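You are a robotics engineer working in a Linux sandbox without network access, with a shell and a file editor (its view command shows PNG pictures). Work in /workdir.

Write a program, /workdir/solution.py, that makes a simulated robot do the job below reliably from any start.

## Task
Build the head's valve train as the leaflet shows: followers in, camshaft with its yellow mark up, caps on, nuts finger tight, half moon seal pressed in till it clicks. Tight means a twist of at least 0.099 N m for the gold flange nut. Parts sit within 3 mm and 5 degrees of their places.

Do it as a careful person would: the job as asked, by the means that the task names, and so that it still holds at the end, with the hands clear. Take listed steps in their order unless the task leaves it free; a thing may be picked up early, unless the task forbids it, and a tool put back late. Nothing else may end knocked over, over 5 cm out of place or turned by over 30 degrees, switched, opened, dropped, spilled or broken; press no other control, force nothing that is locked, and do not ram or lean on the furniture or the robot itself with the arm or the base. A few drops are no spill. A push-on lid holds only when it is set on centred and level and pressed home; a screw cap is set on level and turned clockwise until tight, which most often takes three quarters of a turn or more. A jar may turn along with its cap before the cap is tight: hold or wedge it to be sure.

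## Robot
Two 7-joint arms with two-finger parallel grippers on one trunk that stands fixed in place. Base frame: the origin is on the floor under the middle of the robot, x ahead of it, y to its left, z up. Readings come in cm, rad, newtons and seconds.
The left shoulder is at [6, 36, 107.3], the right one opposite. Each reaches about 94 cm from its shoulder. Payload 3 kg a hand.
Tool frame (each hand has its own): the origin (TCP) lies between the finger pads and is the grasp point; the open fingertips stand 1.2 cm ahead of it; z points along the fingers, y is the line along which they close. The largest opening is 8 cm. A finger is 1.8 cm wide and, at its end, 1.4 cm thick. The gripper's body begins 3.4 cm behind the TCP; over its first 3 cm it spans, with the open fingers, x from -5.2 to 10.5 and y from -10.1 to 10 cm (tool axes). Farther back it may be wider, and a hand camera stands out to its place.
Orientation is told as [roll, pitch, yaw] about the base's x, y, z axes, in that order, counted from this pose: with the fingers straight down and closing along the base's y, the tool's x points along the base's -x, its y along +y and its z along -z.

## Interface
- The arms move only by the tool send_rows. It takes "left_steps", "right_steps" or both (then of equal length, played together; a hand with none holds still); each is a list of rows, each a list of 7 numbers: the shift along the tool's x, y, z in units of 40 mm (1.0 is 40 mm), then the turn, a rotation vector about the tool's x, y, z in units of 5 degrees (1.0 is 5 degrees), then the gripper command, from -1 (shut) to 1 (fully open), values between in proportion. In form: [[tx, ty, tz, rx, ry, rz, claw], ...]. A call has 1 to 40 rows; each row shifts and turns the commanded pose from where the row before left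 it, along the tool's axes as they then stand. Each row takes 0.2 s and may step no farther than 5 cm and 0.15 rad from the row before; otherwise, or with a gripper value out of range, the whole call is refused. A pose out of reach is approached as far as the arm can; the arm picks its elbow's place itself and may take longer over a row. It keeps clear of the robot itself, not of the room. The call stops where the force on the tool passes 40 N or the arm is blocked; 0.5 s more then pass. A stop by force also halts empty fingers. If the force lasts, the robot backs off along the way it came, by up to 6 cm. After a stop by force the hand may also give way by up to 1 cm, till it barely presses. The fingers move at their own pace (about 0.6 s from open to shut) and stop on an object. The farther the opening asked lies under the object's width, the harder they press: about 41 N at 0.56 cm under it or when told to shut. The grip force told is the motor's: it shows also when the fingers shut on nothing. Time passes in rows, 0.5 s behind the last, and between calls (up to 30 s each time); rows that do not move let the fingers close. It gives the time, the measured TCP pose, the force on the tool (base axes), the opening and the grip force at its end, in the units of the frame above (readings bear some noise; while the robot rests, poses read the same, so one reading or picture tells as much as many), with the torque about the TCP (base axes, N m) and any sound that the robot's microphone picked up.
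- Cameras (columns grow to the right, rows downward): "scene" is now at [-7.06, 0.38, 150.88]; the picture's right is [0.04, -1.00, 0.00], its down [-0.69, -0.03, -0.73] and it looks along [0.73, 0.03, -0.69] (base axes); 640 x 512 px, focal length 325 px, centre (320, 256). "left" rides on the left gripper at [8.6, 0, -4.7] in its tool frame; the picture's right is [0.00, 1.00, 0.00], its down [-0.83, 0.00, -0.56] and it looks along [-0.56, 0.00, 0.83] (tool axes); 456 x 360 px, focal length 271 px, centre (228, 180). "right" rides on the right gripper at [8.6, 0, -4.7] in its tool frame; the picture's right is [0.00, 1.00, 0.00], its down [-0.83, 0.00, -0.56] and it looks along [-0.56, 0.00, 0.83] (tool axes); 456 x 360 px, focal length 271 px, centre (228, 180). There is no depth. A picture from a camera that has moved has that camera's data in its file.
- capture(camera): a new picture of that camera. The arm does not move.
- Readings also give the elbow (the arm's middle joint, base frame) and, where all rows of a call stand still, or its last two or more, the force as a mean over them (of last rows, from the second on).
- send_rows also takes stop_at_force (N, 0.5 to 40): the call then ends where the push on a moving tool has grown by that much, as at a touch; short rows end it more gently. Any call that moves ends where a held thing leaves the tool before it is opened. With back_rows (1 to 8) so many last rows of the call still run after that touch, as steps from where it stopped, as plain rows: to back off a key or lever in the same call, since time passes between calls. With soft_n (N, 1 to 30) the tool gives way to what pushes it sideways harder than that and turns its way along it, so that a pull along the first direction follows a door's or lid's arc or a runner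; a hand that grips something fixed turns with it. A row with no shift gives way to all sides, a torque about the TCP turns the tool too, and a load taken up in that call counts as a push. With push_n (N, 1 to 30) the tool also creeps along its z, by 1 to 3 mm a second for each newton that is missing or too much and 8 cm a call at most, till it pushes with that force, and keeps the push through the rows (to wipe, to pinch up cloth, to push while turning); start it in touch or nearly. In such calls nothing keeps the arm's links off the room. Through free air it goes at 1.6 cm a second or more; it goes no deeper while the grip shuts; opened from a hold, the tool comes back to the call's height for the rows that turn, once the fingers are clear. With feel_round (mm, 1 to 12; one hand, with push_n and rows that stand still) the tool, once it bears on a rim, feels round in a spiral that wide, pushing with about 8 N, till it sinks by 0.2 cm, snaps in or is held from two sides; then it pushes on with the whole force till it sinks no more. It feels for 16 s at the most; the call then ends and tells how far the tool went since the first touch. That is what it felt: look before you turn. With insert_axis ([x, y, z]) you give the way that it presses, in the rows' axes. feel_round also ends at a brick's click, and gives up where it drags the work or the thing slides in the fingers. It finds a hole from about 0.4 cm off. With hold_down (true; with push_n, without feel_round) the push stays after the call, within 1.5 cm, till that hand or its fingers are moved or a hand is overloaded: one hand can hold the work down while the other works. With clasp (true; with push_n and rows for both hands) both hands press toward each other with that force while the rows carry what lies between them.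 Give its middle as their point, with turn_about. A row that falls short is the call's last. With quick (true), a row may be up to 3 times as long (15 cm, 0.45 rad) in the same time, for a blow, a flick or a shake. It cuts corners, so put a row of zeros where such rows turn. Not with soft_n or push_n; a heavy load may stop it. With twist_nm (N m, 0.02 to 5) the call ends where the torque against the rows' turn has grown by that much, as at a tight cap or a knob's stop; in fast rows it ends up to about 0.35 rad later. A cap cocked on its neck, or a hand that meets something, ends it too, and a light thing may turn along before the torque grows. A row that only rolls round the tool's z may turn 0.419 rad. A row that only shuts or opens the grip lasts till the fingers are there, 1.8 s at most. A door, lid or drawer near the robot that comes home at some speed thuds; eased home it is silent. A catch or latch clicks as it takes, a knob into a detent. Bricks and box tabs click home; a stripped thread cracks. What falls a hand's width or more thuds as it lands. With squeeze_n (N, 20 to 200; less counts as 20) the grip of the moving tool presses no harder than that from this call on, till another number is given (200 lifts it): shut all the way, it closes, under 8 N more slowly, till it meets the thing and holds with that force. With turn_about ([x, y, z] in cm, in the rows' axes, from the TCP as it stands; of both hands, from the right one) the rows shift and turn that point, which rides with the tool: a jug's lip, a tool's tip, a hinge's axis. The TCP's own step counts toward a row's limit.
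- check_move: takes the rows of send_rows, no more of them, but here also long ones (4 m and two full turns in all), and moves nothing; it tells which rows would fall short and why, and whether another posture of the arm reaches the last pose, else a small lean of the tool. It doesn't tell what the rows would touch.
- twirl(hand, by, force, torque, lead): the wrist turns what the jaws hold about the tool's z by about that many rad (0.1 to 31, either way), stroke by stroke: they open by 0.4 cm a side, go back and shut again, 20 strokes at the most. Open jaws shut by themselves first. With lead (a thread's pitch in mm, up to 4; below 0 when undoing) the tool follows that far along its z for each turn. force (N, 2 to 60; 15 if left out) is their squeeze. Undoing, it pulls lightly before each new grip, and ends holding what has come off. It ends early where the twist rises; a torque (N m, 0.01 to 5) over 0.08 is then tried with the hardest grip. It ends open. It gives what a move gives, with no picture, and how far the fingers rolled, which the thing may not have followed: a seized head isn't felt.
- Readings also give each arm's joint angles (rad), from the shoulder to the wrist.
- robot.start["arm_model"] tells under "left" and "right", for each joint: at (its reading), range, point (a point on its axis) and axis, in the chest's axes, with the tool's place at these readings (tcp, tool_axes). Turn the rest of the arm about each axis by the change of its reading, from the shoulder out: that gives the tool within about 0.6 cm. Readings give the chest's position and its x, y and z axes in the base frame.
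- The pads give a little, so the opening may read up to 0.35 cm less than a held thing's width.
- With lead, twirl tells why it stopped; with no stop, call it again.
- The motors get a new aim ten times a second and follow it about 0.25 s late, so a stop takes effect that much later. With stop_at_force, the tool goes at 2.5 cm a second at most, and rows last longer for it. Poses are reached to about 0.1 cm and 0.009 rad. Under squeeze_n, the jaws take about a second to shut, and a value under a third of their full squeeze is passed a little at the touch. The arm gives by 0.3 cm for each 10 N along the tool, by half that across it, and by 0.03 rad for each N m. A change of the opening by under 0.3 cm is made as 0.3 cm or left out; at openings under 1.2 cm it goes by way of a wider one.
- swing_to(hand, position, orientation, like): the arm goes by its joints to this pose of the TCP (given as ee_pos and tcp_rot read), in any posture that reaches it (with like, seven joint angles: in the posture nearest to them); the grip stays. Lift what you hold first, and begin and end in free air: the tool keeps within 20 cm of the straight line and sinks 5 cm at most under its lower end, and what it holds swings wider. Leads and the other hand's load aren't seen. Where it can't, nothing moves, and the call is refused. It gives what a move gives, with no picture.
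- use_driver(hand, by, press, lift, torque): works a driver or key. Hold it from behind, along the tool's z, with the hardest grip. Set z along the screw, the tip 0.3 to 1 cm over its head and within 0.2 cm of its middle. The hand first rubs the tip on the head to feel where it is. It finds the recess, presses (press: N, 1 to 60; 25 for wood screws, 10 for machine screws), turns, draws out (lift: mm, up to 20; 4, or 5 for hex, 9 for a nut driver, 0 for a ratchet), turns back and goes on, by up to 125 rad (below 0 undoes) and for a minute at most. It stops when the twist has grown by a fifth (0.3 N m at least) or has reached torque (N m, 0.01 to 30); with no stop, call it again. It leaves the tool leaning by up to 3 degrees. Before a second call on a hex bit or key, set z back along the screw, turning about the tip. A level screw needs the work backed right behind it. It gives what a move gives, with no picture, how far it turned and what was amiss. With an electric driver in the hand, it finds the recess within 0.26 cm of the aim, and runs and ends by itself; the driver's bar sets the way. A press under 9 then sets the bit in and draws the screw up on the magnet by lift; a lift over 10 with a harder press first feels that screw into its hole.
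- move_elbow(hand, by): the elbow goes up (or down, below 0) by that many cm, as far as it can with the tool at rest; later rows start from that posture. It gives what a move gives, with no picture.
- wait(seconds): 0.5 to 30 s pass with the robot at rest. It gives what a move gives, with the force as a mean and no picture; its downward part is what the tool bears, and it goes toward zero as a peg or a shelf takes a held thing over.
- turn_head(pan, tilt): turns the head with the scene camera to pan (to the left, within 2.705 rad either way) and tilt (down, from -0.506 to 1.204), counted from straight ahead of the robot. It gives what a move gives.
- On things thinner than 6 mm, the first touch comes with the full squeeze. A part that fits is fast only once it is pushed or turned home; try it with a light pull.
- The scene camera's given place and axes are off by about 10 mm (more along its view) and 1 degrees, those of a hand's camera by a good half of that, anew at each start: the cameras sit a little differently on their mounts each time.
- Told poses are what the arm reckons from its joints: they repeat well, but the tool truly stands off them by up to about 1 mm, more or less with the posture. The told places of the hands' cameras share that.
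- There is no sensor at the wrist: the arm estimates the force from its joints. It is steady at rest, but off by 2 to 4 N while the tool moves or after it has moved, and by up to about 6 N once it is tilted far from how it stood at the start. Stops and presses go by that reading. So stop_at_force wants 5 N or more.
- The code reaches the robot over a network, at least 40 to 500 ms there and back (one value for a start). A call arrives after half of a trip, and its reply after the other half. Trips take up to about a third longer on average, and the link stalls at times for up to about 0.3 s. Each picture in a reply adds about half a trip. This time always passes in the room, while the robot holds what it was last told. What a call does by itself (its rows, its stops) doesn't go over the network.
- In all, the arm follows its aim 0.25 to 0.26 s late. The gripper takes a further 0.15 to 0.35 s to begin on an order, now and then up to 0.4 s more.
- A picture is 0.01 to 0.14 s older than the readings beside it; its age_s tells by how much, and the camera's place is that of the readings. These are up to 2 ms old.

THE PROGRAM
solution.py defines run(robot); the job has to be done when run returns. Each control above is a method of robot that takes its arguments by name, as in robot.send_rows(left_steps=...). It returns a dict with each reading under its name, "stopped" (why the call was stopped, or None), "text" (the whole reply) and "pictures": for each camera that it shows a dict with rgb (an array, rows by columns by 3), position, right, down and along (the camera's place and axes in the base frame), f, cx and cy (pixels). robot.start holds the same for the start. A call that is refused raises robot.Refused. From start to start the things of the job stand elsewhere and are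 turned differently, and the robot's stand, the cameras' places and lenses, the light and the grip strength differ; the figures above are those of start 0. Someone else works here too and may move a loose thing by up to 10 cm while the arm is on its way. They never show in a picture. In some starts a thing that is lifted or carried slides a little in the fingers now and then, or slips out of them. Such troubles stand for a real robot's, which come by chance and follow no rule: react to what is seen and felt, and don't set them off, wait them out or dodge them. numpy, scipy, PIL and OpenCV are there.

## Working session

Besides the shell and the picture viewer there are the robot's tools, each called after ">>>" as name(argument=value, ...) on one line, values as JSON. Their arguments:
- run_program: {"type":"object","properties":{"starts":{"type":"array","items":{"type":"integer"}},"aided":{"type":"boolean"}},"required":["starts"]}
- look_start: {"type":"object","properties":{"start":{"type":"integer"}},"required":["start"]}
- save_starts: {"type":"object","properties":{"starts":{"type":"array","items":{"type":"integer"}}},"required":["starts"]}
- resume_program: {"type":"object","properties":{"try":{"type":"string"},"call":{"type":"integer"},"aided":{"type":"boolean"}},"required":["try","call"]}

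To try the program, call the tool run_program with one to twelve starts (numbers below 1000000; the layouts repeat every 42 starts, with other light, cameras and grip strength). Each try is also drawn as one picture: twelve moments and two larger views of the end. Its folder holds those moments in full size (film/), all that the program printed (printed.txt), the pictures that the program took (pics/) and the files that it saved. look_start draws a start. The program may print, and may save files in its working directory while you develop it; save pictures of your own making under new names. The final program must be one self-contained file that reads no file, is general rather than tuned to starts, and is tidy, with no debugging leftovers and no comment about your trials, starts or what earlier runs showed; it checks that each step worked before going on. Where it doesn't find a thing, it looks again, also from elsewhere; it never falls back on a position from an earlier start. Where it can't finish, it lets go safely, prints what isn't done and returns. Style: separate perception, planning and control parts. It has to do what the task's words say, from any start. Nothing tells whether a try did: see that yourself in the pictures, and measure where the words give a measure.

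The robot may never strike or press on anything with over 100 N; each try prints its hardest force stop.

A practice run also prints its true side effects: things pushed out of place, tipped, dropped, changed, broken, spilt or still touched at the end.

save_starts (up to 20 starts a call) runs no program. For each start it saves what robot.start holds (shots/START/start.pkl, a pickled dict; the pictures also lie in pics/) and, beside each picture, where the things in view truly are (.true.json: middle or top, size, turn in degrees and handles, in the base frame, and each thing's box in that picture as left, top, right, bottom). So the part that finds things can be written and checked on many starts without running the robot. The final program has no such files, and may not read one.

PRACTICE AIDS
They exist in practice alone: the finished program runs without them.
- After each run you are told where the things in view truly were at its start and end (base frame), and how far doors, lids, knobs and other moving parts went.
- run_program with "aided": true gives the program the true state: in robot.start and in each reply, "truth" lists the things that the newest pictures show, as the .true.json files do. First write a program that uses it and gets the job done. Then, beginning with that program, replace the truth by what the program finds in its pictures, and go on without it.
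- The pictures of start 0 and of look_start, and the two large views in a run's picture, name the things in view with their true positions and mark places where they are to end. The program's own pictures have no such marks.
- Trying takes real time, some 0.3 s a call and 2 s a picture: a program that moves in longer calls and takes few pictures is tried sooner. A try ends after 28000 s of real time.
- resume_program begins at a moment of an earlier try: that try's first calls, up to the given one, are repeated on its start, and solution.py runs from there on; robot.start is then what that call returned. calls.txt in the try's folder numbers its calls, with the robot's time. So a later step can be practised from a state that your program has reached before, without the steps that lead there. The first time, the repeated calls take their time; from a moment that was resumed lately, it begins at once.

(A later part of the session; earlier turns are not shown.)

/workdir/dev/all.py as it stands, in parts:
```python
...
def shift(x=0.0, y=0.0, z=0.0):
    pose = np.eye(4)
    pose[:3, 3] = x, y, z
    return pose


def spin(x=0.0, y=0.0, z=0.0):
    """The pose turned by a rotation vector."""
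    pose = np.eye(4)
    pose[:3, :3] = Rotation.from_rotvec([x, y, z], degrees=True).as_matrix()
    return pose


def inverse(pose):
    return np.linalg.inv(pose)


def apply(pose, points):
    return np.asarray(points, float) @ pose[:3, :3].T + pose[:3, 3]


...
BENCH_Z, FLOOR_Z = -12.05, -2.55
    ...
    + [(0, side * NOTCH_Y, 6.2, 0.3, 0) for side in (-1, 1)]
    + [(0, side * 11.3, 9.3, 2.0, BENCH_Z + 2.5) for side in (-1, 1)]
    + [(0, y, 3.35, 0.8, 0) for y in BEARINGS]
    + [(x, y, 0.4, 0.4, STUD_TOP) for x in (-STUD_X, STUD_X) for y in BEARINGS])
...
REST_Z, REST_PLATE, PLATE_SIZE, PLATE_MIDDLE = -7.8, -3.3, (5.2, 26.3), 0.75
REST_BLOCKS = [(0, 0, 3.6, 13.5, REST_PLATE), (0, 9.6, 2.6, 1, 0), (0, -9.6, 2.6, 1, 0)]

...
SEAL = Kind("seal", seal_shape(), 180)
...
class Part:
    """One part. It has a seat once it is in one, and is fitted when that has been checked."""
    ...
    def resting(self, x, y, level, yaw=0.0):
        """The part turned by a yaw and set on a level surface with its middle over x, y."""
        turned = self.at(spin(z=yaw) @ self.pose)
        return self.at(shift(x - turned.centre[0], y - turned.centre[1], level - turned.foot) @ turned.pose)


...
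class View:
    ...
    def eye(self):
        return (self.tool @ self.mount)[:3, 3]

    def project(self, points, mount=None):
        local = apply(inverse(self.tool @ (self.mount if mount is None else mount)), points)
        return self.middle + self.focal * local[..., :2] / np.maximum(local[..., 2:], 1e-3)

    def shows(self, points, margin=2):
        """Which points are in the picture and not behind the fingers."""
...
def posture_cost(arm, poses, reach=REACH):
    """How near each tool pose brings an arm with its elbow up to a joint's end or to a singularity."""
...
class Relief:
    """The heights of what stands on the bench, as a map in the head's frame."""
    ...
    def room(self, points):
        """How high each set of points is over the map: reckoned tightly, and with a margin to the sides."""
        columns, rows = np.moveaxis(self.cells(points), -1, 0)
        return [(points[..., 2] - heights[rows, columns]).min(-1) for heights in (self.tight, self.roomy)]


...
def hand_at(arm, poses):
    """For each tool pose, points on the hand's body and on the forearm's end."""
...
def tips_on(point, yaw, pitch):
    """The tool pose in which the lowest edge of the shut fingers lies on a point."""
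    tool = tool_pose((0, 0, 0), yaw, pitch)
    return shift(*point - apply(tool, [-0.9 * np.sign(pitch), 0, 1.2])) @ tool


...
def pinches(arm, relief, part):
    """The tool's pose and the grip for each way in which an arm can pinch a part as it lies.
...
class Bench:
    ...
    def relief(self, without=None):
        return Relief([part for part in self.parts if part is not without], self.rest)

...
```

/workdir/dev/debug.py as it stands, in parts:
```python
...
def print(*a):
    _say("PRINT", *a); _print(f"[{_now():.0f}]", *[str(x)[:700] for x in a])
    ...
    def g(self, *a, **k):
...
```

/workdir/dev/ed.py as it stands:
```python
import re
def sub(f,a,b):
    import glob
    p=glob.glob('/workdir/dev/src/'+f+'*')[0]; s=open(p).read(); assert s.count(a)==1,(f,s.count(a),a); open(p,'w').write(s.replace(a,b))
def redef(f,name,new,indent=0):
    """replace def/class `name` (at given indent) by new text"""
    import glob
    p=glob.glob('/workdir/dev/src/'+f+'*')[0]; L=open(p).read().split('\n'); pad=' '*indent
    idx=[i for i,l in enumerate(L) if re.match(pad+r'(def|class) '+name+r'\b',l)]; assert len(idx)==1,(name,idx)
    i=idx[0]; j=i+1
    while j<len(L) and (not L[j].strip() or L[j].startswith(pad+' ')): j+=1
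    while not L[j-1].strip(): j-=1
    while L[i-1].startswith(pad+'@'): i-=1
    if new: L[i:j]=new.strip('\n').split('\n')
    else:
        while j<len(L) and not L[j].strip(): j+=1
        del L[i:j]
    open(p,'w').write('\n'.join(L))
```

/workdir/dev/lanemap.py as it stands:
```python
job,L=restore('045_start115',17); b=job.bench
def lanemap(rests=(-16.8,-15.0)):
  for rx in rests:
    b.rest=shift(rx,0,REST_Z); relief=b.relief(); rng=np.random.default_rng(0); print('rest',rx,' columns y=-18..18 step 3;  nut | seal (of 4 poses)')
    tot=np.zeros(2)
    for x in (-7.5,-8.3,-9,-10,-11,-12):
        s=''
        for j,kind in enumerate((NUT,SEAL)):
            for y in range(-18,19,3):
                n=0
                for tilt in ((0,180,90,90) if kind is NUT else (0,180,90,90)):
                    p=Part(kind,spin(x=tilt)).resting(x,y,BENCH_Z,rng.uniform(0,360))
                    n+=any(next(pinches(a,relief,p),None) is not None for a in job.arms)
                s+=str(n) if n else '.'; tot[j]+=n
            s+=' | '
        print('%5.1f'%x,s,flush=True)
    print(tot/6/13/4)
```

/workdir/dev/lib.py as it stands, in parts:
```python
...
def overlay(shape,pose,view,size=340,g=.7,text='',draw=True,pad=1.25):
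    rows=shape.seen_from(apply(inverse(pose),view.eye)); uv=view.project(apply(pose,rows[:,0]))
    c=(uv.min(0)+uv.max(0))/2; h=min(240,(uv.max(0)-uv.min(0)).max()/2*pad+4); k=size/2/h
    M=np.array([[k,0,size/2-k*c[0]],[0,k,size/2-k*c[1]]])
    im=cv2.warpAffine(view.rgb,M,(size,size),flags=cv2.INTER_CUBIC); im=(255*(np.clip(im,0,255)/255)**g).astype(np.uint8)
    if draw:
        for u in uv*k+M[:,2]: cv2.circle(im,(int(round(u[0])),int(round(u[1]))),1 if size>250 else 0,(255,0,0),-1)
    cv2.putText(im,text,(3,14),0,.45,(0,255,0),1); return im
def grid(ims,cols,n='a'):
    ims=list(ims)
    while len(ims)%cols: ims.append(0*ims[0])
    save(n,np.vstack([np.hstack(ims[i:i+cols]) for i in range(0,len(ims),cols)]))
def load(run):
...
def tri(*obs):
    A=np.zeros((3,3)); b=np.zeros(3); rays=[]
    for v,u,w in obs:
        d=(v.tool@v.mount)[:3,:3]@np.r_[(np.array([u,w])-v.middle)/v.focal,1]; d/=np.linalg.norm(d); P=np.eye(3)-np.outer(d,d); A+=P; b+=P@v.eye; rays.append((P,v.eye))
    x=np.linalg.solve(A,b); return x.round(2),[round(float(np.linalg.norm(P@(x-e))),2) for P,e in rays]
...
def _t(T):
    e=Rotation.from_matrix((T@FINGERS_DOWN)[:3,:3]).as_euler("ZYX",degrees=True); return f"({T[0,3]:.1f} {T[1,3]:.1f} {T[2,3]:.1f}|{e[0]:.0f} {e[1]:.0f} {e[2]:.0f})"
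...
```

View /workdir/view/a.png

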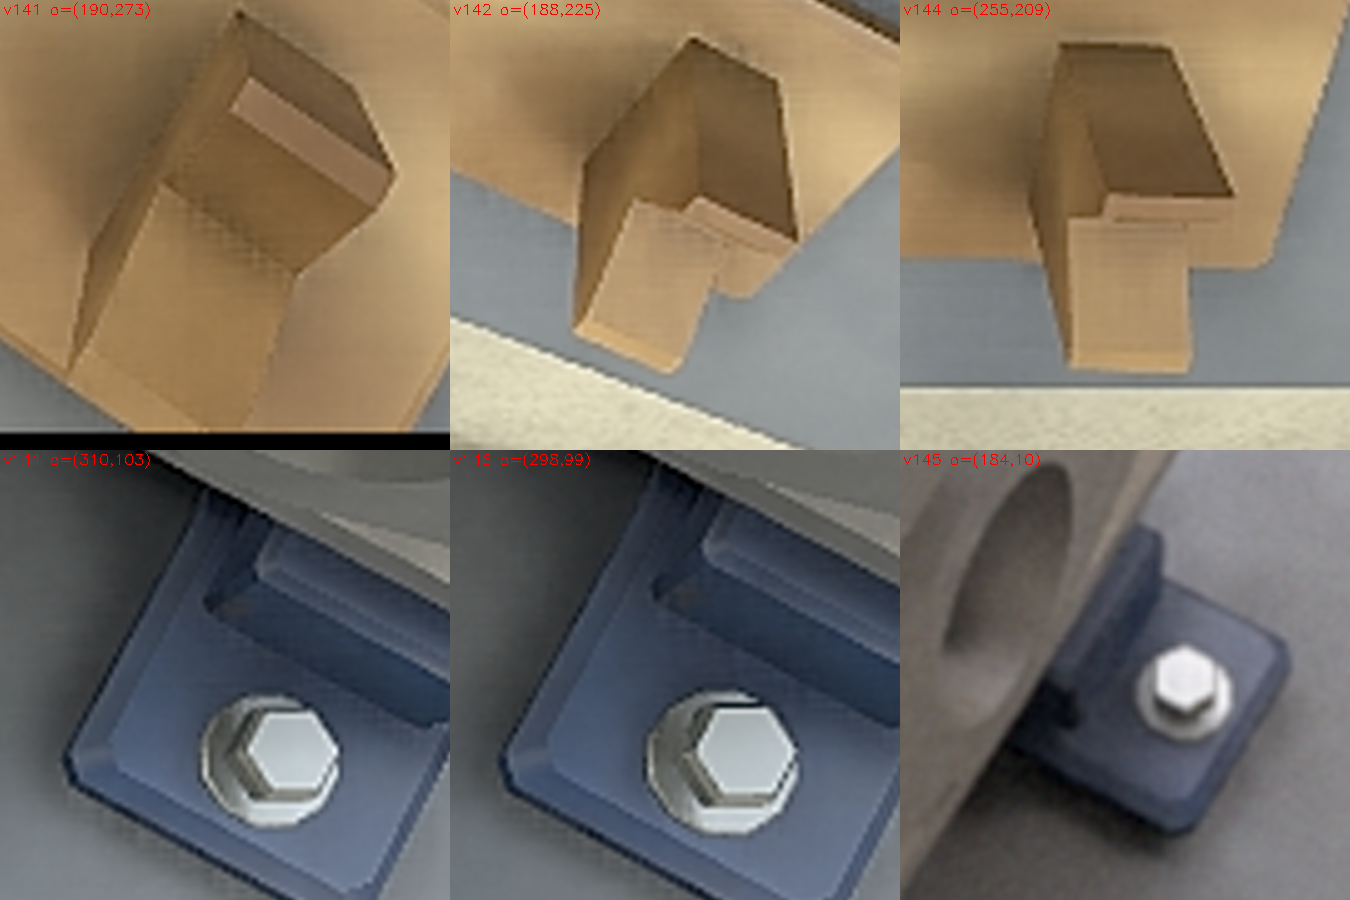

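```bash
cd /workdir; cat > /tmp/a.py <<'E'
exec(open('dev/lib.py').read())
L=load('045_start115'); V=L['V']; rest=L['rest']
def t(*o):
    x,e=tri(*[(V[i],u,v) for i,u,v in o]); print(x,e,'in rest',apply(inverse(rest),x).round(2))
t((141,240,288.2),(142,238,264.4),(144,296.6,247.8))
t((141,269.4,307.6),(142,258,273.4),(144,322.2,248.2))
t((141,236.2,294),(142,234.6,267.4),(144,296,252.4))
t((141,203.4,348),(142,212.6,291.4),(144,288.6,282.2))
print('base'); t((141,237.6,275),(142,236.6,232.4),(144,287.4,217.6)); t((141,261,291),(142,254,240.8),(144,309.2,218.6))
print('plate'); t((141,464/1.5,439/1.5),(142,(1117-684)/1.5,357/1.5),(144,(1204-684)/1.5,(843-540)/1.5))
print('bracket'); t((141,310+63/5,103+(765-450)/5),(145,184+(1175-900)/5,10+(836-450)/5)); t((141,310+292/5,103+(745-450)/5),(145,184+285/5,10+(676-450)/5))
t((141,310+258/5,103+(570-450)/5),(145,184+(1060-900)/5,10+(685-450)/5)); t((141,310+205/5,103+(603-450)/5),(145,184+(1075-900)/5,10+(727-450)/5))
E
python - < /tmp/a.py
```

```text
[-15.99  -9.05  -8.47] [0.01, 0.03, 0.03] in rest [ 1.33 -8.96 -0.55]
[-16.06 -10.46  -8.51] [0.01, 0.02, 0.02] in rest [  1.34 -10.37  -0.58]
[-16.27  -9.02  -8.43] [0.0, 0.0, 0.0] in rest [ 1.05 -8.94 -0.51]
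[-18.68  -8.9   -8.46] [0.01, 0.02, 0.02] in rest [-1.36 -8.95 -0.54]
base
[-16.02  -9.08 -11.26] [0.01, 0.02, 0.01] in rest [ 1.31 -9.   -3.34]
[-16.11 -10.49 -11.31] [0.01, 0.04, 0.03] in rest [  1.29 -10.41  -3.38]
plate
[-15.02 -12.75 -11.69] [0.04, 0.1, 0.09] in rest [  2.5  -12.61  -3.76]
bracket
[ -8.49 -10.45 -12.23] [0.0, 0.0] in rest [ 8.9  -9.97 -4.3 ]
[ -7.64 -12.1  -10.77] [0.03, 0.03] in rest [  9.83 -11.57  -2.84]
[ -6.14 -10.95 -10.65] [0.01, 0.01] in rest [ 11.27 -10.34  -2.72]
[ -6.5  -10.74 -11.15] [0.02, 0.02] in rest [ 10.9  -10.15  -3.22]
```

```bash
cd /workdir; cat > /tmp/a.py <<'E'
exec(open('dev/lib.py').read())
L=load('045_start115'); V=L['V']
# find views that show the other brackets
ims=[]
for c in [(-7.6,12.1,-11),(7.6,12.1,-11),(7.6,-12.1,-11)]:
    c=np.array(c); rel=Relief([],None); out=[]
    for i in range(len(V)):
        r=L['views'][i]; eye=(r['tool']@r['mount'])[:3,3]
        if not np.allclose(r['origin'],L['origins'][r['side']=='right']): continue
        if eye[0]*np.sign(c[0])>9 and np.linalg.norm(eye-c)<34 and V[i].shows(c[None],25)[0]: out.append((np.linalg.norm(eye-c),i))
    print(c,sorted(out)[:8])
    for _,i in sorted(out)[:3]:
        v=V[i]; u=v.project(c); k=4; h=50; M=np.array([[k,0,-k*(u[0]-h)],[0,k,-k*(u[1]-h)]])
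        im=cv2.warpAffine(255*(v.rgb/255)**.7,M,(400,400),flags=cv2.INTER_CUBIC).clip(0,255).astype(np.uint8).copy()
        s=np.sign(c[:2])
        for z in (BENCH_Z,BENCH_Z+1.3):
            P=np.array([[x*s[0],y*s[1],z] for x,y in ((6,10.2),(8.9,10.2),(8.9,14),(6,14))])
            cv2.polylines(im,[np.round(v.project(P)*k+M[:,2]).astype(np.int32)],False,(255,0,0),1)
        cv2.putText(im,f"v{i} {c}",(3,14),0,.45,(0,255,0),1); ims.append(im)
grid(ims,3)
E
python - < /tmp/a.py
```

```text
[ -7.6  12.1 -11. ] [(np.float64(19.763882737774537), 27), (np.float64(20.864036355615053), 26), (np.float64(22.539104508313414), 194), (np.float64(23.12155178975812), 195), (np.float64(23.312843148770064), 196), (np.float64(23.61832994956763), 186), (np.float64(23.680035088818343), 193), (np.float64(23.69469198685972), 50)]
[  7.6  12.1 -11. ] [(np.float64(27.19340825878285), 97)]
[  7.6 -12.1 -11. ] [(np.float64(22.519783713008852), 126), (np.float64(27.18570823312883), 97), (np.float64(27.918313325906354), 263), (np.float64(28.144873440776674), 291), (np.float64(28.26739489754808), 253), (np.float64(28.28422823920877), 282), (np.float64(28.361132251630213), 275), (np.float64(28.38937288430537), 260)]
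```

View /workdir/view/a.png

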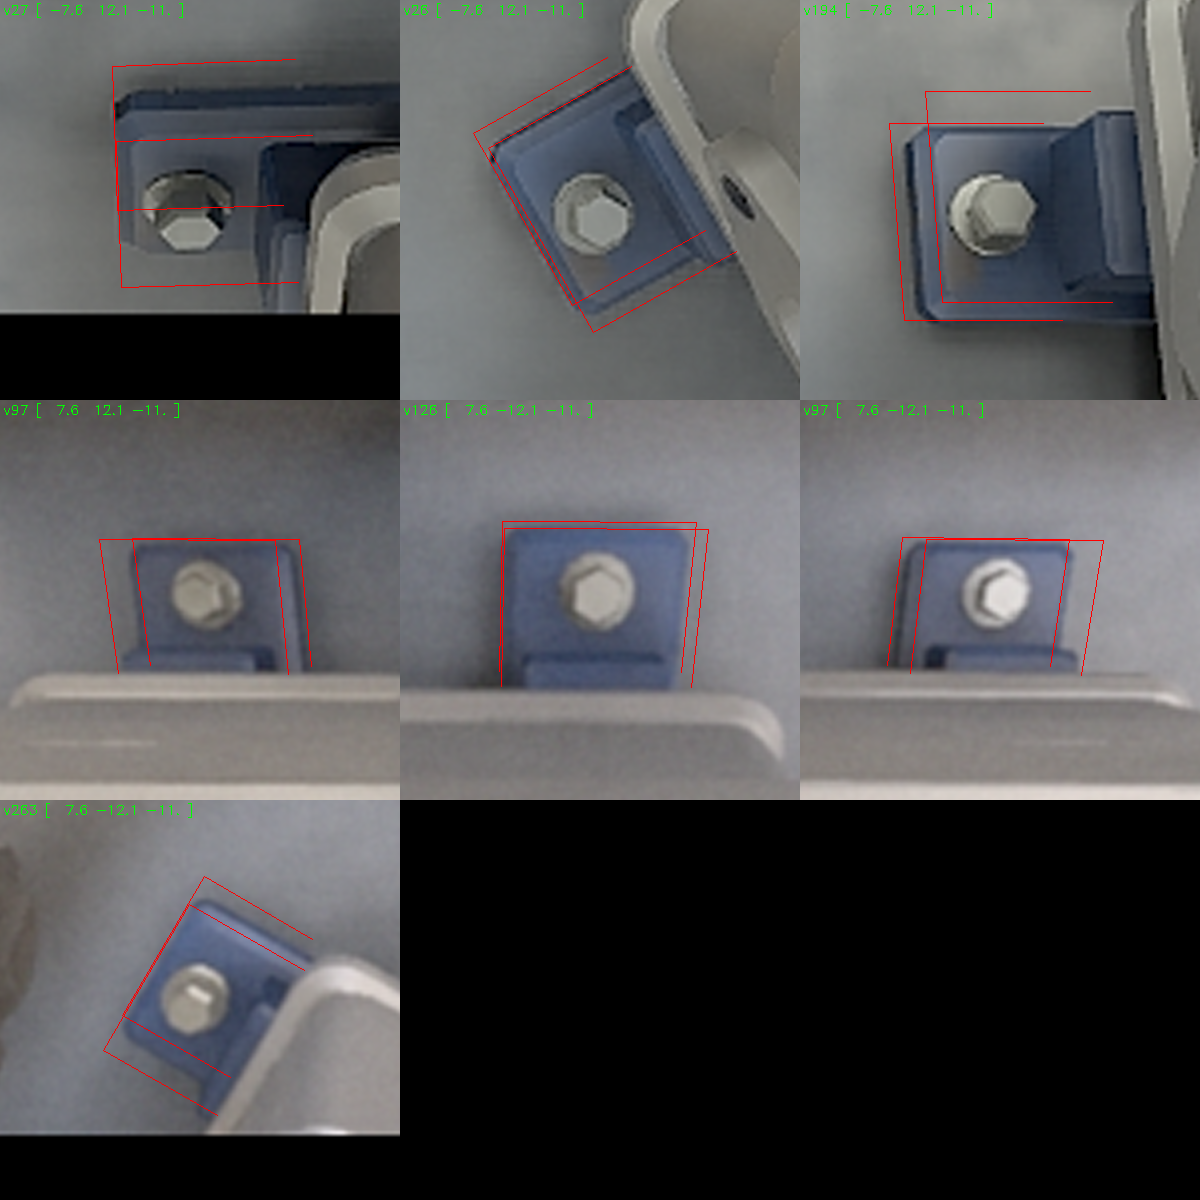

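```bash
cd /workdir; cp -r dev/src dev/src_045; cat > /tmp/a.py <<'E'
exec(open('dev/ed.py').read())
sub('a_','''    + [(0, side * 11.3, 9.3, 2.0, BENCH_Z + 2.5) for side in (-1, 1)]
''','''    + [(0, side * 12.1, 8.8, 1.8, BENCH_Z + 0.6) for side in (-1, 1)]
    + [(x, y, 0.6, 0.6, BENCH_Z + 1.3) for x in (-7.65, 7.65) for y in (-12.1, 12.1)]
''')
sub('a_','REST_BLOCKS = [(0, 0, 3.6, 13.5, REST_PLATE), (0, 9.6, 2.6, 1, 0), (0, -9.6, 2.6, 1, 0)]',
 'REST_BLOCKS = [(0, PLATE_MIDDLE, 2.8, 13.5, REST_PLATE), (0, 9.6, 1.6, 1, -0.3), (0, -9.6, 1.6, 1, -0.3)]')
E
python - < /tmp/a.py
cat > /tmp/b.py <<'E'
exec(open('dev/lib.py').read()); exec(open('dev/lanemap.py').read())
import time; t=time.time()
b.rest=L['rest']; seal=Part(SEAL,np.eye(4)).resting(-9.8,-6.4,BENCH_Z,59)
for a in job.arms:
    o=sorted(pinches(a,b.relief(),seal),key=lambda x:x[1].cost); print(a.side,len(o),[(_t(t_),g.width,round(g.cost,1)) for t_,g in o[:4]])
lanemap(); print(time.time()-t)
E
python - < /tmp/b.py
```

```text
left 0 []
right 0 []
rest -16.8  columns y=-18..18 step 3;  nut | seal (of 4 poses)
 -7.5 4...........4 | 4...........4 | 
 -8.3 4...........4 | 4...........4 | 
 -9.0 4....2.2....4 | 4......1....4 | 
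-10.0 43..33221..34 | 42...2.3...34 | 
-11.0 4424324424344 | 4422444422244 | 
-12.0 4432242423344 | 4444334234444 | 
[0.442 0.423]
rest -15.0  columns y=-18..18 step 3;  nut | seal (of 4 poses)
 -7.5 4...........4 | 4...........4 | 
 -8.3 4...........4 | 4...........4 | 
 -9.0 4...........4 | 4...........4 | 
-10.0 42...22....34 | 41.....2...14 | 
-11.0 44.........34 | 43.1.1.....34 | 
-12.0 44.........34 | 42.1.11....44 | 
[0.228 0.221]
375.3278729915619Traceback (most recent call last):
  File "<stdin>", line 2, in <module>
  File "<string>", line 4, in sub
AssertionError: ('a_', 0, '    + [(0, side * 11.3, 9.3, 2.0, BENCH_Z + 2.5) for side in (-1, 1)]\n')
```

```bash
cd /workdir; sed -i "s/sub('a_'/sub('b_'/" /tmp/a.py; python - < /tmp/a.py; grep -n "REST_BLOCKS =\|12.1" dev/src/*.py
cat > /tmp/b.py <<'E'
exec(open('dev/lib.py').read()); exec(open('dev/lanemap.py').read())
import time; t=time.time()
b.rest=L['rest']; seal=Part(SEAL,np.eye(4)).resting(-9.8,-6.4,BENCH_Z,59)
for a in job.arms:
    o=sorted(pinches(a,b.relief(),seal),key=lambda x:x[1].cost); print(a.side,len(o),[(_t(t_),g.width,round(g.cost,1)) for t_,g in o[:4]])
print(time.time()-t)
# which constraint blocks?  fingers along the lane, both leans
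relief=b.relief()
for a in job.arms:
  for yaw in (0,180,30,210,-30,150):
    s=''
    for pitch in range(-30,56,5):
        T=tips_on(np.array([-9.8,-6.4,BENCH_Z+0.4]),yaw,pitch)[None]
        body=hand_at(a,T); r=relief.room(body[0][:,None])[0]; k=r.argmin()
        pc=posture_cost(a,T)[0]
        s+=f" {pitch}:{'P' if np.isinf(pc) else ''}{r.min():.1f}/{body[0][:,2].min()-BENCH_Z:.1f}"
    print(a.side,yaw,s)
E
python - < /tmp/b.py
```

```text
dev/src/b_things.py:19:    + [(0, side * 12.1, 8.8, 1.8, BENCH_Z + 0.6) for side in (-1, 1)]
dev/src/b_things.py:20:    + [(x, y, 0.6, 0.6, BENCH_Z + 1.3) for x in (-7.65, 7.65) for y in (-12.1, 12.1)]
dev/src/b_things.py:28:REST_BLOCKS = [(0, PLATE_MIDDLE, 2.8, 13.5, REST_PLATE), (0, 9.6, 1.6, 1, -0.3), (0, -9.6, 1.6, 1, -0.3)]
dev/src/e_planning.py:49:    forearm_lean = slope - corner_angle(FOREARM, span, UPPER_ARM) - 12.1
left 9 [('(-10.0 -6.4 -9.9|179 45 0)', 3.35, np.float64(15.3)), ('(-10.0 -6.4 -9.9|169 45 0)', 3.35, np.float64(15.6)), ('(-10.0 -6.4 -9.6|179 45 0)', 3.35, np.float64(16.1)), ('(-10.0 -6.4 -9.6|169 45 0)', 3.35, np.float64(16.2))]
right 9 [('(-10.0 -6.4 -9.9|169 45 0)', 3.35, np.float64(16.6)), ('(-10.0 -6.4 -9.6|169 45 0)', 3.35, np.float64(17.2)), ('(-10.5 -6.3 -9.6|169 40 0)', 3.35, np.float64(17.6)), ('(-10.5 -6.3 -9.6|169 45 0)', 3.35, np.float64(19.6))]
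0.3668801784515381
left 0  -30:-1.1/1.2 -25:-1.7/2.1 -20:-4.2/3.0 -15:-4.7/3.9 -10:-5.2/4.7 -5:-5.6/4.9 0:-6.0/5.0 5:-6.3/4.9 10:P-6.5/4.7 15:P-6.9/4.6 20:P-7.0/4.3 25:P-7.4/3.7 30:P-7.4/3.2 35:P-9.3/2.6 40:P-10.4/2.0 45:P-11.1/1.4 50:P-11.8/0.8 55:P-12.5/0.1
left 180  -30:P-12.4/1.2 -25:P-11.5/2.1 -20:P-10.6/3.0 -15:P-9.8/3.9 -10:P-8.9/4.7 -5:-8.1/4.9 0:-7.4/5.0 5:-6.6/4.9 10:-5.8/4.7 15:-4.9/4.6 20:-4.0/4.3 25:-3.3/3.7 30:-2.6/3.2 35:-1.8/2.6 40:-1.0/2.0 45:0.5/1.4 50:-0.1/0.8 55:-0.8/0.1
left 30  -30:-6.7/1.2 -25:-7.1/2.1 -20:-7.0/3.0 -15:-7.2/3.9 -10:-7.1/4.7 -5:-7.2/4.9 0:-7.1/5.0 5:-7.2/4.9 10:-7.3/4.7 15:P-7.5/4.6 20:P-7.8/4.3 25:P-8.5/3.7 30:P-9.6/3.2 35:P-10.7/2.6 40:P-11.2/2.0 45:P-12.1/1.4 50:P-12.8/0.8 55:P-13.6/0.1
left 210  -30:P-13.8/1.2 -25:P-13.0/2.1 -20:P-12.1/3.0 -15:P-11.3/3.9 -10:-10.4/4.7 -5:-9.6/4.9 0:-8.8/5.0 5:-8.0/4.9 10:-7.1/4.7 15:-7.2/4.6 20:-7.0/4.3 25:-7.1/3.7 30:-6.7/3.2 35:-6.8/2.6 40:-6.3/2.0 45:-6.4/1.4 50:-4.0/0.8 55:-3.7/0.1
left -30  -30:-7.2/1.2 -25:-7.5/2.1 -20:-7.4/3.0 -15:-7.2/3.9 -10:-8.7/4.7 -5:-9.8/4.9 0:-9.2/5.0 5:-7.2/4.9 10:P-9.4/4.7 15:P-9.6/4.6 20:P-10.8/4.3 25:P-11.0/3.7 30:P-11.3/3.2 35:P-11.9/2.6 40:P-12.5/2.0 45:P-13.7/1.4 50:P-14.3/0.8 55:P-14.9/0.1
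left 150  -30:P-13.0/1.2 -25:P-12.3/2.1 -20:P-11.6/3.0 -15:P-10.8/3.9 -10:P-10.3/4.7 -5:-9.5/4.9 0:-9.2/5.0 5:-9.8/4.9 10:-8.7/4.7 15:-7.2/4.6 20:-7.4/4.3 25:-7.5/3.7 30:-7.2/3.2 35:-7.4/2.6 40:-6.9/2.0 45:-7.1/1.4 50:-6.5/0.8 55:P-5.7/0.1
right 0  -30:-1.1/1.2 -25:-1.7/2.1 -20:-4.2/3.0 -15:-4.7/3.9 -10:-5.2/4.7 -5:-5.6/4.9 0:-6.0/5.0 5:-6.3/4.9 10:-6.5/4.7 15:-6.9/4.6 20:-7.0/4.3 25:-7.4/3.7 30:P-7.4/3.2 35:P-9.3/2.6 40:P-10.4/2.0 45:P-11.1/1.4 50:P-11.8/0.8 55:P-12.5/0.1
right 180  -30:P-12.4/1.2 -25:-11.5/2.1 -20:-10.6/3.0 -15:-9.8/3.9 -10:-8.9/4.7 -5:-8.1/4.9 0:-7.4/5.0 5:-6.6/4.9 10:-5.8/4.7 15:-4.9/4.6 20:-4.0/4.3 25:-3.3/3.7 30:-2.6/3.2 35:-1.8/2.6 40:-1.0/2.0 45:0.5/1.4 50:P-0.1/0.8 55:P-0.8/0.1
right 30  -30:-6.7/1.2 -25:-7.1/2.1 -20:-7.0/3.0 -15:-7.2/3.9 -10:-7.1/4.7 -5:-7.2/4.9 0:-7.1/5.0 5:-7.2/4.9 10:-7.3/4.7 15:-7.5/4.6 20:-7.8/4.3 25:-8.5/3.7 30:P-9.6/3.2 35:P-10.7/2.6 40:P-11.2/2.0 45:P-12.1/1.4 50:P-12.8/0.8 55:P-13.6/0.1
right 210  -30:P-13.8/1.2 -25:-13.0/2.1 -20:-12.1/3.0 -15:-11.3/3.9 -10:-10.4/4.7 -5:-9.6/4.9 0:-8.8/5.0 5:-8.0/4.9 10:-7.1/4.7 15:-7.2/4.6 20:-7.0/4.3 25:-7.1/3.7 30:-6.7/3.2 35:-6.8/2.6 40:-6.3/2.0 45:P-6.4/1.4 50:P-4.0/0.8 55:P-3.7/0.1
right -30  -30:P-7.2/1.2 -25:-7.5/2.1 -20:-7.4/3.0 -15:-7.2/3.9 -10:-8.7/4.7 -5:-9.8/4.9 0:-9.2/5.0 5:-7.2/4.9 10:-9.4/4.7 15:-9.6/4.6 20:-10.8/4.3 25:-11.0/3.7 30:-11.3/3.2 35:-11.9/2.6 40:P-12.5/2.0 45:P-13.7/1.4 50:P-14.3/0.8 55:P-14.9/0.1
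right 150  -30:-13.0/1.2 -25:-12.3/2.1 -20:-11.6/3.0 -15:-10.8/3.9 -10:-10.3/4.7 -5:-9.5/4.9 0:-9.2/5.0 5:-9.8/4.9 10:-8.7/4.7 15:-7.2/4.6 20:-7.4/4.3 25:-7.5/3.7 30:-7.2/3.2 35:-7.4/2.6 40:-6.9/2.0 45:-7.1/1.4 50:-6.5/0.8 55:-5.7/0.1
```

```bash
cd /workdir; grep -n "SNAP 17" runs/045_start115/log.txt; awk '/SNAP 17/{f=1} f' runs/045_start115/log.txt | grep -v "likeness\|look \|#" | sed 's/  */ /g' | cut -c1-170 | head -90; cat dev/x_force3.py
```

```text
1065:[ 2385.4]  SNAP 17 call 784
[ 2385.4] SNAP 17 call 784
[ 2385.4] > fit seal (0.00 15.20 0.00 | 0.0 0.0 0.0)
[ 2385.4] > search seal
[ 2385.4] > survey [5, -26, -11.450]
[ 2392.1] < survey view127 cpu 0.1
[ 2392.1] > newcomers seal view127 -11.450 0.180
[ 2392.1] < newcomers [seal(8.67 -27.47 -9.93 | -0.4 0.0 0.0)] cpu 2.6
[ 2392.1] < plan [seal(8.67 -27.47 -9.93 | -0.4 0.0 0.0), Leg[right take(8.67 -27.47 -9.36 | 179.6 19.0 0.0) leave(-18.90 -2.92 -8.95 | 0.0 19.0 0.0) last=False w=1.3 cos
[ 2392.1] > measure seal(8.67 -27.47 -9.93 | -0.4 0.0 0.0) Leg[right take(8.67 -27.47 -9.36 | 179.6 19.0 0.0) leave(-18.90 -2.92 -8.95 | 0.0 19.0 0.0) last=False w=1.3 co
[ 2402.7] < plan [seal(8.51 -26.96 -9.44 | 1.6 0.0 0.0), Leg[right take(8.51 -26.96 -8.87 | -178.4 18.0 -3.0) leave(-18.90 -2.92 -8.96 | 30.0 18.0 -3.0) last=False w=1.3 
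[ 2402.7] > move seal(8.51 -26.96 -9.44 | 1.6 0.0 0.0) Leg[right take(8.51 -26.96 -8.87 | -178.4 18.0 -3.0) leave(-18.90 -2.92 -8.96 | 30.0 18.0 -3.0) last=False w=1.3 co
[ 2402.7] > grasp 
[ 2413.7] < grasp (-0.17 0.03 0.51 | -179.0 18.0 -176.8) cpu 0.0
[ 2413.7] < seen [(-0.16 0.03 0.50 | -179.0 18.1 -176.8), 0.283] cpu 0.0
[ 2415.5] > set_down hold(-0.17 0.03 0.51 | -179.0 18.0 -176.8) (-18.90 -2.92 -9.53 | 30.0 0.0 0.0)
[ 2425.0] < seen [(-0.17 -0.01 0.51 | -179.0 17.6 -176.9), 0.461] cpu 0.0
[ 2425.0] < seen [(-0.17 -0.01 0.51 | -179.0 17.8 -176.8), 0.449] cpu 0.0
[ 2425.0] < seen [(-0.17 -0.01 0.50 | -179.0 17.4 -176.9), 0.460] cpu 0.0
[ 2432.2] < plan [seal(-18.94 -2.93 -9.55 | 29.9 -0.2 0.1), Leg[left take(-18.87 -3.07 -8.80 | -60.1 0.1 0.2) leave(-0.00 15.05 1.35 | -90.0 -0.0 0.0) last=True w=3.35 co
[ 2432.2] > measure seal(-18.94 -2.93 -9.55 | 29.9 -0.2 0.1) Leg[left take(-18.87 -3.07 -8.80 | -60.1 0.1 0.2) leave(-0.00 15.05 1.35 | -90.0 -0.0 0.0) last=True w=3.35 c
[ 2451.8] < plan [seal(-18.92 -3.13 -9.52 | 30.5 -0.2 0.1), Leg[left take(-18.84 -3.26 -8.77 | -59.5 0.1 0.2) leave(-0.00 15.05 1.35 | -90.0 -0.0 0.0) last=True w=3.35 co
[ 2451.8] > move seal(-18.92 -3.13 -9.52 | 30.5 -0.2 0.1) Leg[left take(-18.84 -3.26 -8.77 | -59.5 0.1 0.2) leave(-0.00 15.05 1.35 | -90.0 -0.0 0.0) last=True w=3.35 cost
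[ 2451.8] > grasp 
[ 2459.3] < grasp (0.14 -0.00 0.74 | -90.0 0.0 180.0) cpu 0.0
[ 2459.3] < seen [(0.13 -0.05 0.69 | -90.0 0.0 179.6), 0.492] cpu 0.0
[ 2461.2] > insert hold(0.14 -0.00 0.74 | -90.0 0.0 180.0) (0.00 15.20 0.60 | 180.0 0.0 0.0)
[ 2464.9] PRINT the part left the fingers
[ 2464.9] > recover seal [-11.22 2.41 7.02] [[-18.91 -3.13 -10.36]]
[ 2464.9] > inspect seal [-18.91 -3.13 -10.36]
[ 2507.8] < inspect [0.339, seal(-21.44 -5.37 -11.47 | -45.5 0.0 90.0)] cpu 20.5
[ 2543.3] > newcomers seal view140 -11.450 0.153
[ 2543.3] < newcomers [] cpu 2.8
[ 2543.3] > newcomers seal view140 -2.550 0.153
[ 2543.3] < newcomers [] cpu 2.8
[ 2543.3] > inspect seal [-10.68 -5.23 -10.27]
[ 2590.2] < inspect [1.709, seal(-9.88 -6.44 -10.44 | 59.4 0.0 0.0)] cpu 22.5
[ 2590.2] PRINT no way to bring the seal to its place
[ 2590.2] > recover seal [-14.67 2.01 -1.34] [[ -9.88 -6.44 -11.28]]
[ 2590.2] > inspect seal [ -9.88 -6.44 -11.28]
[ 2646.1] < inspect [1.308, seal(-9.88 -6.42 -10.36 | 59.6 0.0 0.0)] cpu 23.2
[ 2646.1] PRINT no way to bring the seal to its place
[ 2646.1] > recover seal [-11.05 -5.79 0.98] [[ -9.88 -6.42 -11.2 ]]
[ 2646.1] > inspect seal [ -9.88 -6.42 -11.2 ]
[ 2690.5] < inspect [1.340, seal(-9.89 -6.42 -10.41 | 59.6 0.0 0.0)] cpu 23.3
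[ 2690.5] PRINT no way to bring the seal to its place
[ 2690.5] > recover seal [-10.99 -5.8 1.05] [[ -9.89 -6.42 -11.25]]
[ 2690.5] > inspect seal [ -9.89 -6.42 -11.25]
[ 2735.1] < inspect [1.328, seal(-9.90 -6.44 -10.37 | 59.5 0.0 0.0)] cpu 22.2
[ 2735.1] PRINT no way to bring the seal to its place
[ 2735.1] > recover seal [-11.05 -5.8 1.06] [[ -9.9 -6.44 -11.2 ]]
[ 2735.1] > inspect seal [ -9.9 -6.44 -11.2 ]
[ 2778.3] < inspect [1.338, seal(-9.89 -6.42 -10.38 | 59.4 0.0 0.0)] cpu 22.2
[ 2778.3] PRINT no way to bring the seal to its place
[ 2778.3] > recover seal [-11.03 -5.79 1.05] [[ -9.89 -6.42 -11.22]]
[ 2778.3] > inspect seal [ -9.89 -6.42 -11.22]
[ 2821.6] < inspect [1.306, seal(-9.88 -6.42 -10.41 | 59.3 0.0 0.0)] cpu 22.4
[ 2821.6] PRINT no way to bring the seal to its place
[ 2821.6] > recover seal [-10.99 -5.77 1.1 ] [[ -9.88 -6.42 -11.25]]
[ 2821.6] > inspect seal [ -9.88 -6.42 -11.25]
[ 2865.2] < inspect [0.784, seal(-9.87 -6.45 -10.57 | 59.3 0.0 180.0)] cpu 22.2
[ 2901.4] > newcomers seal view176 -11.450 0.153
[ 2901.4] < newcomers [] cpu 2.8
[ 2901.4] > newcomers seal view176 -2.550 0.153
[ 2901.4] < newcomers [] cpu 2.7
[ 2901.4] > inspect seal [-14.17 -11.55 -9.32]
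[ 2940.9] < inspect [0.470, seal(-15.59 -11.59 -10.71 | -119.3 0.0 90.0)] cpu 20.5
[ 2940.9] > inspect seal [-14.56 0.03 -9.28]
[ 2992.4] < inspect [0.322, seal(-12.70 -1.43 -11.70 | 42.0 0.0 90.0)] cpu 20.8
[ 3015.2] > newcomers seal view187 -11.450 0.153
[ 3015.2] < newcomers [] cpu 2.5
[ 3015.2] > newcomers seal view187 -2.550 0.153
[ 3015.2] < newcomers [] cpu 2.7
[ 3015.2] > inspect seal [-20.71 -11.26 -9.3 ]
[ 3060.8] < inspect [0.464, seal(-23.70 -9.31 -9.45 | 89.8 -0.1 9.3)] cpu 19.9
[ 3060.8] > inspect seal [-18.88 9.12 -6.01]
[ 3125.8] < inspect [0.332, seal(-20.60 11.20 -11.72 | -136.1 0.0 90.0)] cpu 19.8
[ 3148.8] > newcomers seal view198 -11.450 0.153
[ 3148.8] < newcomers [seal(-17.72 -22.43 -10.08 | 89.6 0.0 0.0)] cpu 2.8
[ 3148.8] > newcomers seal view198 -2.550 0.153
[ 3148.8] < newcomers [] cpu 2.6
[ 3148.8] > inspect seal [-17.72 -22.43 -10.92]
[ 3181.4] < inspect [0.670, seal(-16.96 -22.25 -11.73 | 57.4 0.0 90.0)] cpu 23.5
[ 3181.4] > inspect seal [-15.18 -13.77 -10.19]
[ 3236.8] < inspect [0.424, seal(-18.02 -12.89 -9.41 | 177.2 0.0 0.0)] cpu 23.4
[ 3236.8] > inspect seal [-20.69 -13.56 -10.22]
[ 3297.7] < inspect [0.466, seal(-18.94 -11.61 -10.96 | 130.9 0.0 90.0)] cpu 24.1
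[ 3326.1] > newcomers seal view214 -11.450 0.153
[ 3326.1] < newcomers [seal(9.85 -29.01 -9.60 | 89.7 0.0 0.0)] cpu 2.9
[ 3326.1] > newcomers seal view214 -2.550 0.153
[ 3326.1] < newcomers [] cpu 2.9

_bring = Bench.bring
_rng = {}
SEED, FAILS, NOWAYS, CPU_CAP, DROPS = 11, 0, 2, 1200, 3
def _truth(arm):
    r = arm.robot.capture(camera="scene"); _STATE["calls"] = _STATE.get("calls", 0) + 1
    return [(t["name"], apply(inverse(arm.origin), t["centre"]).round(1).tolist(), t.get("yaw"), t.get("tilt")) for t in r.get("truth") or [] if "camshaft" in t["name"] or "block" in t["name"] or "rest" in t["name"]]
def _bring2(self, arm, goal, hold=None):
    rng = _rng.setdefault(0, np.random.default_rng(int(abs(self.arms[0].origin[0, 3]) * 1e4) % 9973 + SEED)) if hold else None
    if hold and _STATE.get("direct") and _STATE.get("drops", 0) < DROPS:
        _STATE["drops"] = _STATE.get("drops", 0) + 1; _STATE["direct"] = False
        way = route(arm, self.relief(hold.part), goal, apply(hold.pose, hold.part.shape.points[::3]), FITS[hold.part.kind].clearance, 2.6)
        k = int(rng.uniform(0.05, 0.95) * len(way)); opened = arm.gap + 0.9
        for each in self.arms:
            if each is not arm: self.park(each)
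        arm.play(way[:k] + [opened] + [way[min(k, len(way) - 1)]] * 3)
        at = arm.pose[:3, 3]; arm.rise(3)
        for each in self.arms: self.park(each)
        _say("FORCED", k, len(way), "at", at, _truth(arm))
        raise Dropped("forced drop")
    return _bring(self, arm, goal, hold)
Bench.bring = _bring2
_move = Job.move
def _move2(self, part, leg):
    _STATE["direct"] = leg.last
    return _move(self, part, leg)
Job.move = _move2
def _build(self):
    self.prepare()
    for part, seat in zip(self.bench.loose(FOLLOWER), FITS[FOLLOWER].seats): pass
    self.fit(CAMSHAFT, FITS[CAMSHAFT].seats[0])
    self.done += [CAMSHAFT, SEAL] + [CAP] * 3 + [NUT] * 6 + [FOLLOWER] * 6
Job.build = _build
_findc = Bench.find_camshaft
def _findc2(self):
    _STATE["finds"] = _STATE.get("finds", 0) + 1
    if _STATE["finds"] > 12: raise Stuck("DEV: many finds")
    return _findc(self)
Bench.find_camshaft = _findc2
```

```bash
cd /workdir; awk '/3326.1/{f=1} f' runs/045_start115/log.txt | grep -v "likeness\|look \|#\|newcomers\|> grasp" | sed 's/  */ /g' | cut -c1-190 | head -50; cat > /tmp/a.py <<'E'
exec(open('dev/lib.py').read())
L=load('045_start115'); V=L['V']
idx=[i for i,r in enumerate(L['views']) if 3326<r['time']<3400]
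print(idx)
seal=Part(SEAL,shift(8.51,-26.96,-9.44)@spin(z=1.6),True)
ims=[overlay(seal.shape,seal.pose,V[i],300,text=str(i),draw=False,pad=1.6) for i in [128,129]+idx[1:7]]
grid(ims,4)
E
python - < /tmp/a.py
```

```text
[ 3326.1] > inspect seal [ 9.85 -29.01 -10.43]
[ 3353.0] < inspect [1.094, seal(10.12 -28.34 -10.70 | 1.5 0.0 0.0)] cpu 24.4
[ 3353.0] < plan [seal(10.12 -28.34 -10.70 | 1.5 0.0 0.0), Leg[right take(10.12 -28.34 -10.09 | -172.5 24.0 6.0) leave(-18.90 -2.92 -8.92 | 6.0 24.0 6.0) last=False w=1.3 cost=10.73]] cpu 1.
[ 3353.0] > measure seal(10.12 -28.34 -10.70 | 1.5 0.0 0.0) Leg[right take(10.12 -28.34 -10.09 | -172.5 24.0 6.0) leave(-18.90 -2.92 -8.92 | 6.0 24.0 6.0) last=False w=1.3 cost=10.73]
[ 3383.1] < plan [seal(10.43 -28.33 -10.99 | 1.1 0.0 0.0), Leg[right take(10.34 -28.31 -10.46 | 171.1 25.0 0.0) leave(-16.91 -3.02 -9.01 | 0.0 25.0 0.0) last=False w=1.3 cost=7.17]] cpu 1.6
[ 3383.1] > move seal(10.43 -28.33 -10.99 | 1.1 0.0 0.0) Leg[right take(10.34 -28.31 -10.46 | 171.1 25.0 0.0) leave(-16.91 -3.02 -9.01 | 0.0 25.0 0.0) last=False w=1.3 cost=7.17]
[ 3394.4] PRINT something is in the way at the seal
[ 3394.4] > recover seal [ 10.35 -28.34 -7.11] [[ 10.43 -28.33 -11.82]]
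[ 3394.4] > inspect seal [ 10.43 -28.33 -11.82]
[ 3411.1] < inspect [1.383, seal(9.97 -28.35 -10.44 | 1.7 -6.0 3.3)] cpu 23.5
[ 3411.1] < plan [seal(9.97 -28.35 -10.44 | 1.7 -6.0 3.3), Leg[right take(9.91 -28.38 -9.94 | -5.2 -17.6 1.1) leave(-18.90 -2.92 -9.02 | -36.0 -12.0 -3.0) last=False w=1.3 cost=8.88]] cpu 0.
[ 3411.1] > measure seal(9.97 -28.35 -10.44 | 1.7 -6.0 3.3) Leg[right take(9.91 -28.38 -9.94 | -5.2 -17.6 1.1) leave(-18.90 -2.92 -9.02 | -36.0 -12.0 -3.0) last=False w=1.3 cost=8.88]
[ 3444.8] PRINT the seal is not where it was
[ 3444.8] > recover seal [ 9.89 -28.4 -6.39] [[ 10.05 -28.3 -11.27]]
[ 3444.8] > inspect seal [ 10.05 -28.3 -11.27]
[ 3469.3] < inspect [1.252, seal(10.13 -28.35 -10.61 | 1.5 8.2 1.8)] cpu 24.1
[ 3469.3] < plan [seal(10.13 -28.35 -10.61 | 1.5 8.2 1.8), Leg[right take(10.21 -28.36 -10.01 | -12.5 -15.6 14.7) leave(-13.25 -17.50 -9.77 | 76.0 -24.0 15.0) last=False w=1.3 cost=18.54]] c
[ 3469.3] > measure seal(10.13 -28.35 -10.61 | 1.5 8.2 1.8) Leg[right take(10.21 -28.36 -10.01 | -12.5 -15.6 14.7) leave(-13.25 -17.50 -9.77 | 76.0 -24.0 15.0) last=False w=1.3 cost=18.54]
[ 3504.1] < plan [seal(10.22 -28.36 -9.93 | 0.5 8.2 1.8), Leg[right take(10.31 -28.38 -9.31 | -0.4 -18.8 1.9) leave(-18.90 -2.92 -8.90 | 90.0 -27.0 -0.0) last=False w=1.3 cost=9.03]] cpu 1.2
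[ 3504.1] > move seal(10.22 -28.36 -9.93 | 0.5 8.2 1.8) Leg[right take(10.31 -28.38 -9.31 | -0.4 -18.8 1.9) leave(-18.90 -2.92 -8.90 | 90.0 -27.0 -0.0) last=False w=1.3 cost=9.03]
[ 3517.7] PRINT the fingers did not get the seal properly
[ 3517.7] > recover seal [ 10.34 -28.35 -4.79] [[ 10.1 -28.34 -10.75]]
[ 3517.7] > inspect seal [ 10.1 -28.34 -10.75]
[ 3540.6] < inspect [1.127, seal(9.93 -29.22 -11.41 | -36.1 0.0 90.0)] cpu 24.0
[ 3540.6] < plan [seal(9.93 -29.22 -11.41 | -36.1 0.0 90.0), Leg[right take(10.08 -28.97 -10.28 | 23.9 -20.0 0.0) leave(-16.55 -3.26 -8.93 | 0.0 25.0 0.0) last=False w=3.35 cost=19.16]] cpu 
[ 3540.6] > move seal(9.93 -29.22 -11.41 | -36.1 0.0 90.0) Leg[right take(10.08 -28.97 -10.28 | 23.9 -20.0 0.0) leave(-16.55 -3.26 -8.93 | 0.0 25.0 0.0) last=False w=3.35 cost=19.16]
[ 3581.5] PRINT the fingers did not get the seal properly
[ 3581.5] > recover seal [ 10.12 -28.91 -4.98] [[ 10.43 -28.55 -11.41]]
[ 3581.5] > inspect seal [ 10.43 -28.55 -11.41]
[ 3600.2] < inspect [1.202, seal(10.32 -28.85 -9.89 | -0.1 0.0 0.0)] cpu 23.7
[ 3600.2] < plan [seal(10.32 -28.85 -9.89 | -0.1 0.0 0.0), Leg[right take(10.32 -28.85 -9.31 | 179.9 19.0 0.0) leave(-18.90 -2.92 -8.95 | 0.0 19.0 0.0) last=False w=1.3 cost=15.41]] cpu 1.2
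[ 3600.2] > measure seal(10.32 -28.85 -9.89 | -0.1 0.0 0.0) Leg[right take(10.32 -28.85 -9.31 | 179.9 19.0 0.0) leave(-18.90 -2.92 -8.95 | 0.0 19.0 0.0) last=False w=1.3 cost=15.41]
[ 3632.2] PRINT no way to bring the seal to its place
[ 3632.2] > recover seal [ 10.36 -28.9 -5.86] [[ 10.55 -28.81 -12.43]]
[ 3632.2] > inspect seal [ 10.55 -28.81 -12.43]
[ 3645.6] < inspect [1.359, seal(10.31 -28.85 -10.44 | 0.4 -6.6 3.1)] cpu 24.0
[ 3645.6] < plan [seal(10.31 -28.85 -10.44 | 0.4 -6.6 3.1), Leg[right take(10.24 -28.88 -9.82 | 178.7 33.5 -3.7) leave(-18.90 -2.92 -8.90 | 0.0 27.0 0.0) last=False w=1.3 cost=18.57]] cpu 1.
[ 3645.6] > measure seal(10.31 -28.85 -10.44 | 0.4 -6.6 3.1) Leg[right take(10.24 -28.88 -9.82 | 178.7 33.5 -3.7) leave(-18.90 -2.92 -8.90 | 0.0 27.0 0.0) last=False w=1.3 cost=18.57]
[ 3678.2] PRINT no way to bring the seal to its place
[ 3678.2] > recover seal [ 10.23 -28.93 -6.39] [[ 10.67 -28.77 -12.29]]
[ 3678.2] > inspect seal [ 10.67 -28.77 -12.29]
[ 3693.1] < inspect [1.338, seal(10.33 -28.84 -10.31 | 0.0 -5.8 2.0)] cpu 23.7
[ 3693.1] < plan [seal(10.33 -28.84 -10.31 | 0.0 -5.8 2.0), Leg[right take(10.28 -28.86 -9.74 | -174.4 24.0 -7.4) leave(-16.85 -0.02 -8.95 | 126.0 18.0 -6.0) last=False w=1.3 cost=10.09]] cp
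[ 3693.1] > measure seal(10.33 -28.84 -10.31 | 0.0 -5.8 2.0) Leg[right take(10.28 -28.86 -9.74 | -174.4 24.0 -7.4) leave(-16.85 -0.02 -8.95 | 126.0 18.0 -6.0) last=False w=1.3 cost=10.09]
[ 3725.1] < plan [seal(10.45 -28.84 -10.80 | -0.4 -5.8 2.0), Leg[right take(10.39 -28.86 -10.23 | -166.5 24.1 -3.5) leave(-16.69 2.97 -8.94 | 134.0 18.0 -3.0) last=False w=1.3 cost=12.77]] c
[ 3725.1] > move seal(10.45 -28.84 -10.80 | -0.4 -5.8 2.0) Leg[right take(10.39 -28.86 -10.23 | -166.5 24.1 -3.5) leave(-16.69 2.97 -8.94 | 134.0 18.0 -3.0) last=False w=1.3 cost=12.77]
[ 3735.3] PRINT something is in the way at the seal
[ 3735.3] > recover seal [ 10.37 -28.77 -6.88] [[ 10.53 -28.81 -11.63]]
[ 3735.3] > inspect seal [ 10.53 -28.81 -11.63]
[ 3751.8] < inspect [1.191, seal(10.31 -28.86 -10.02 | 0.4 0.0 0.0)] cpu 23.9
[214, 215, 216, 217, 218, 219, 220, 221, 222]
```

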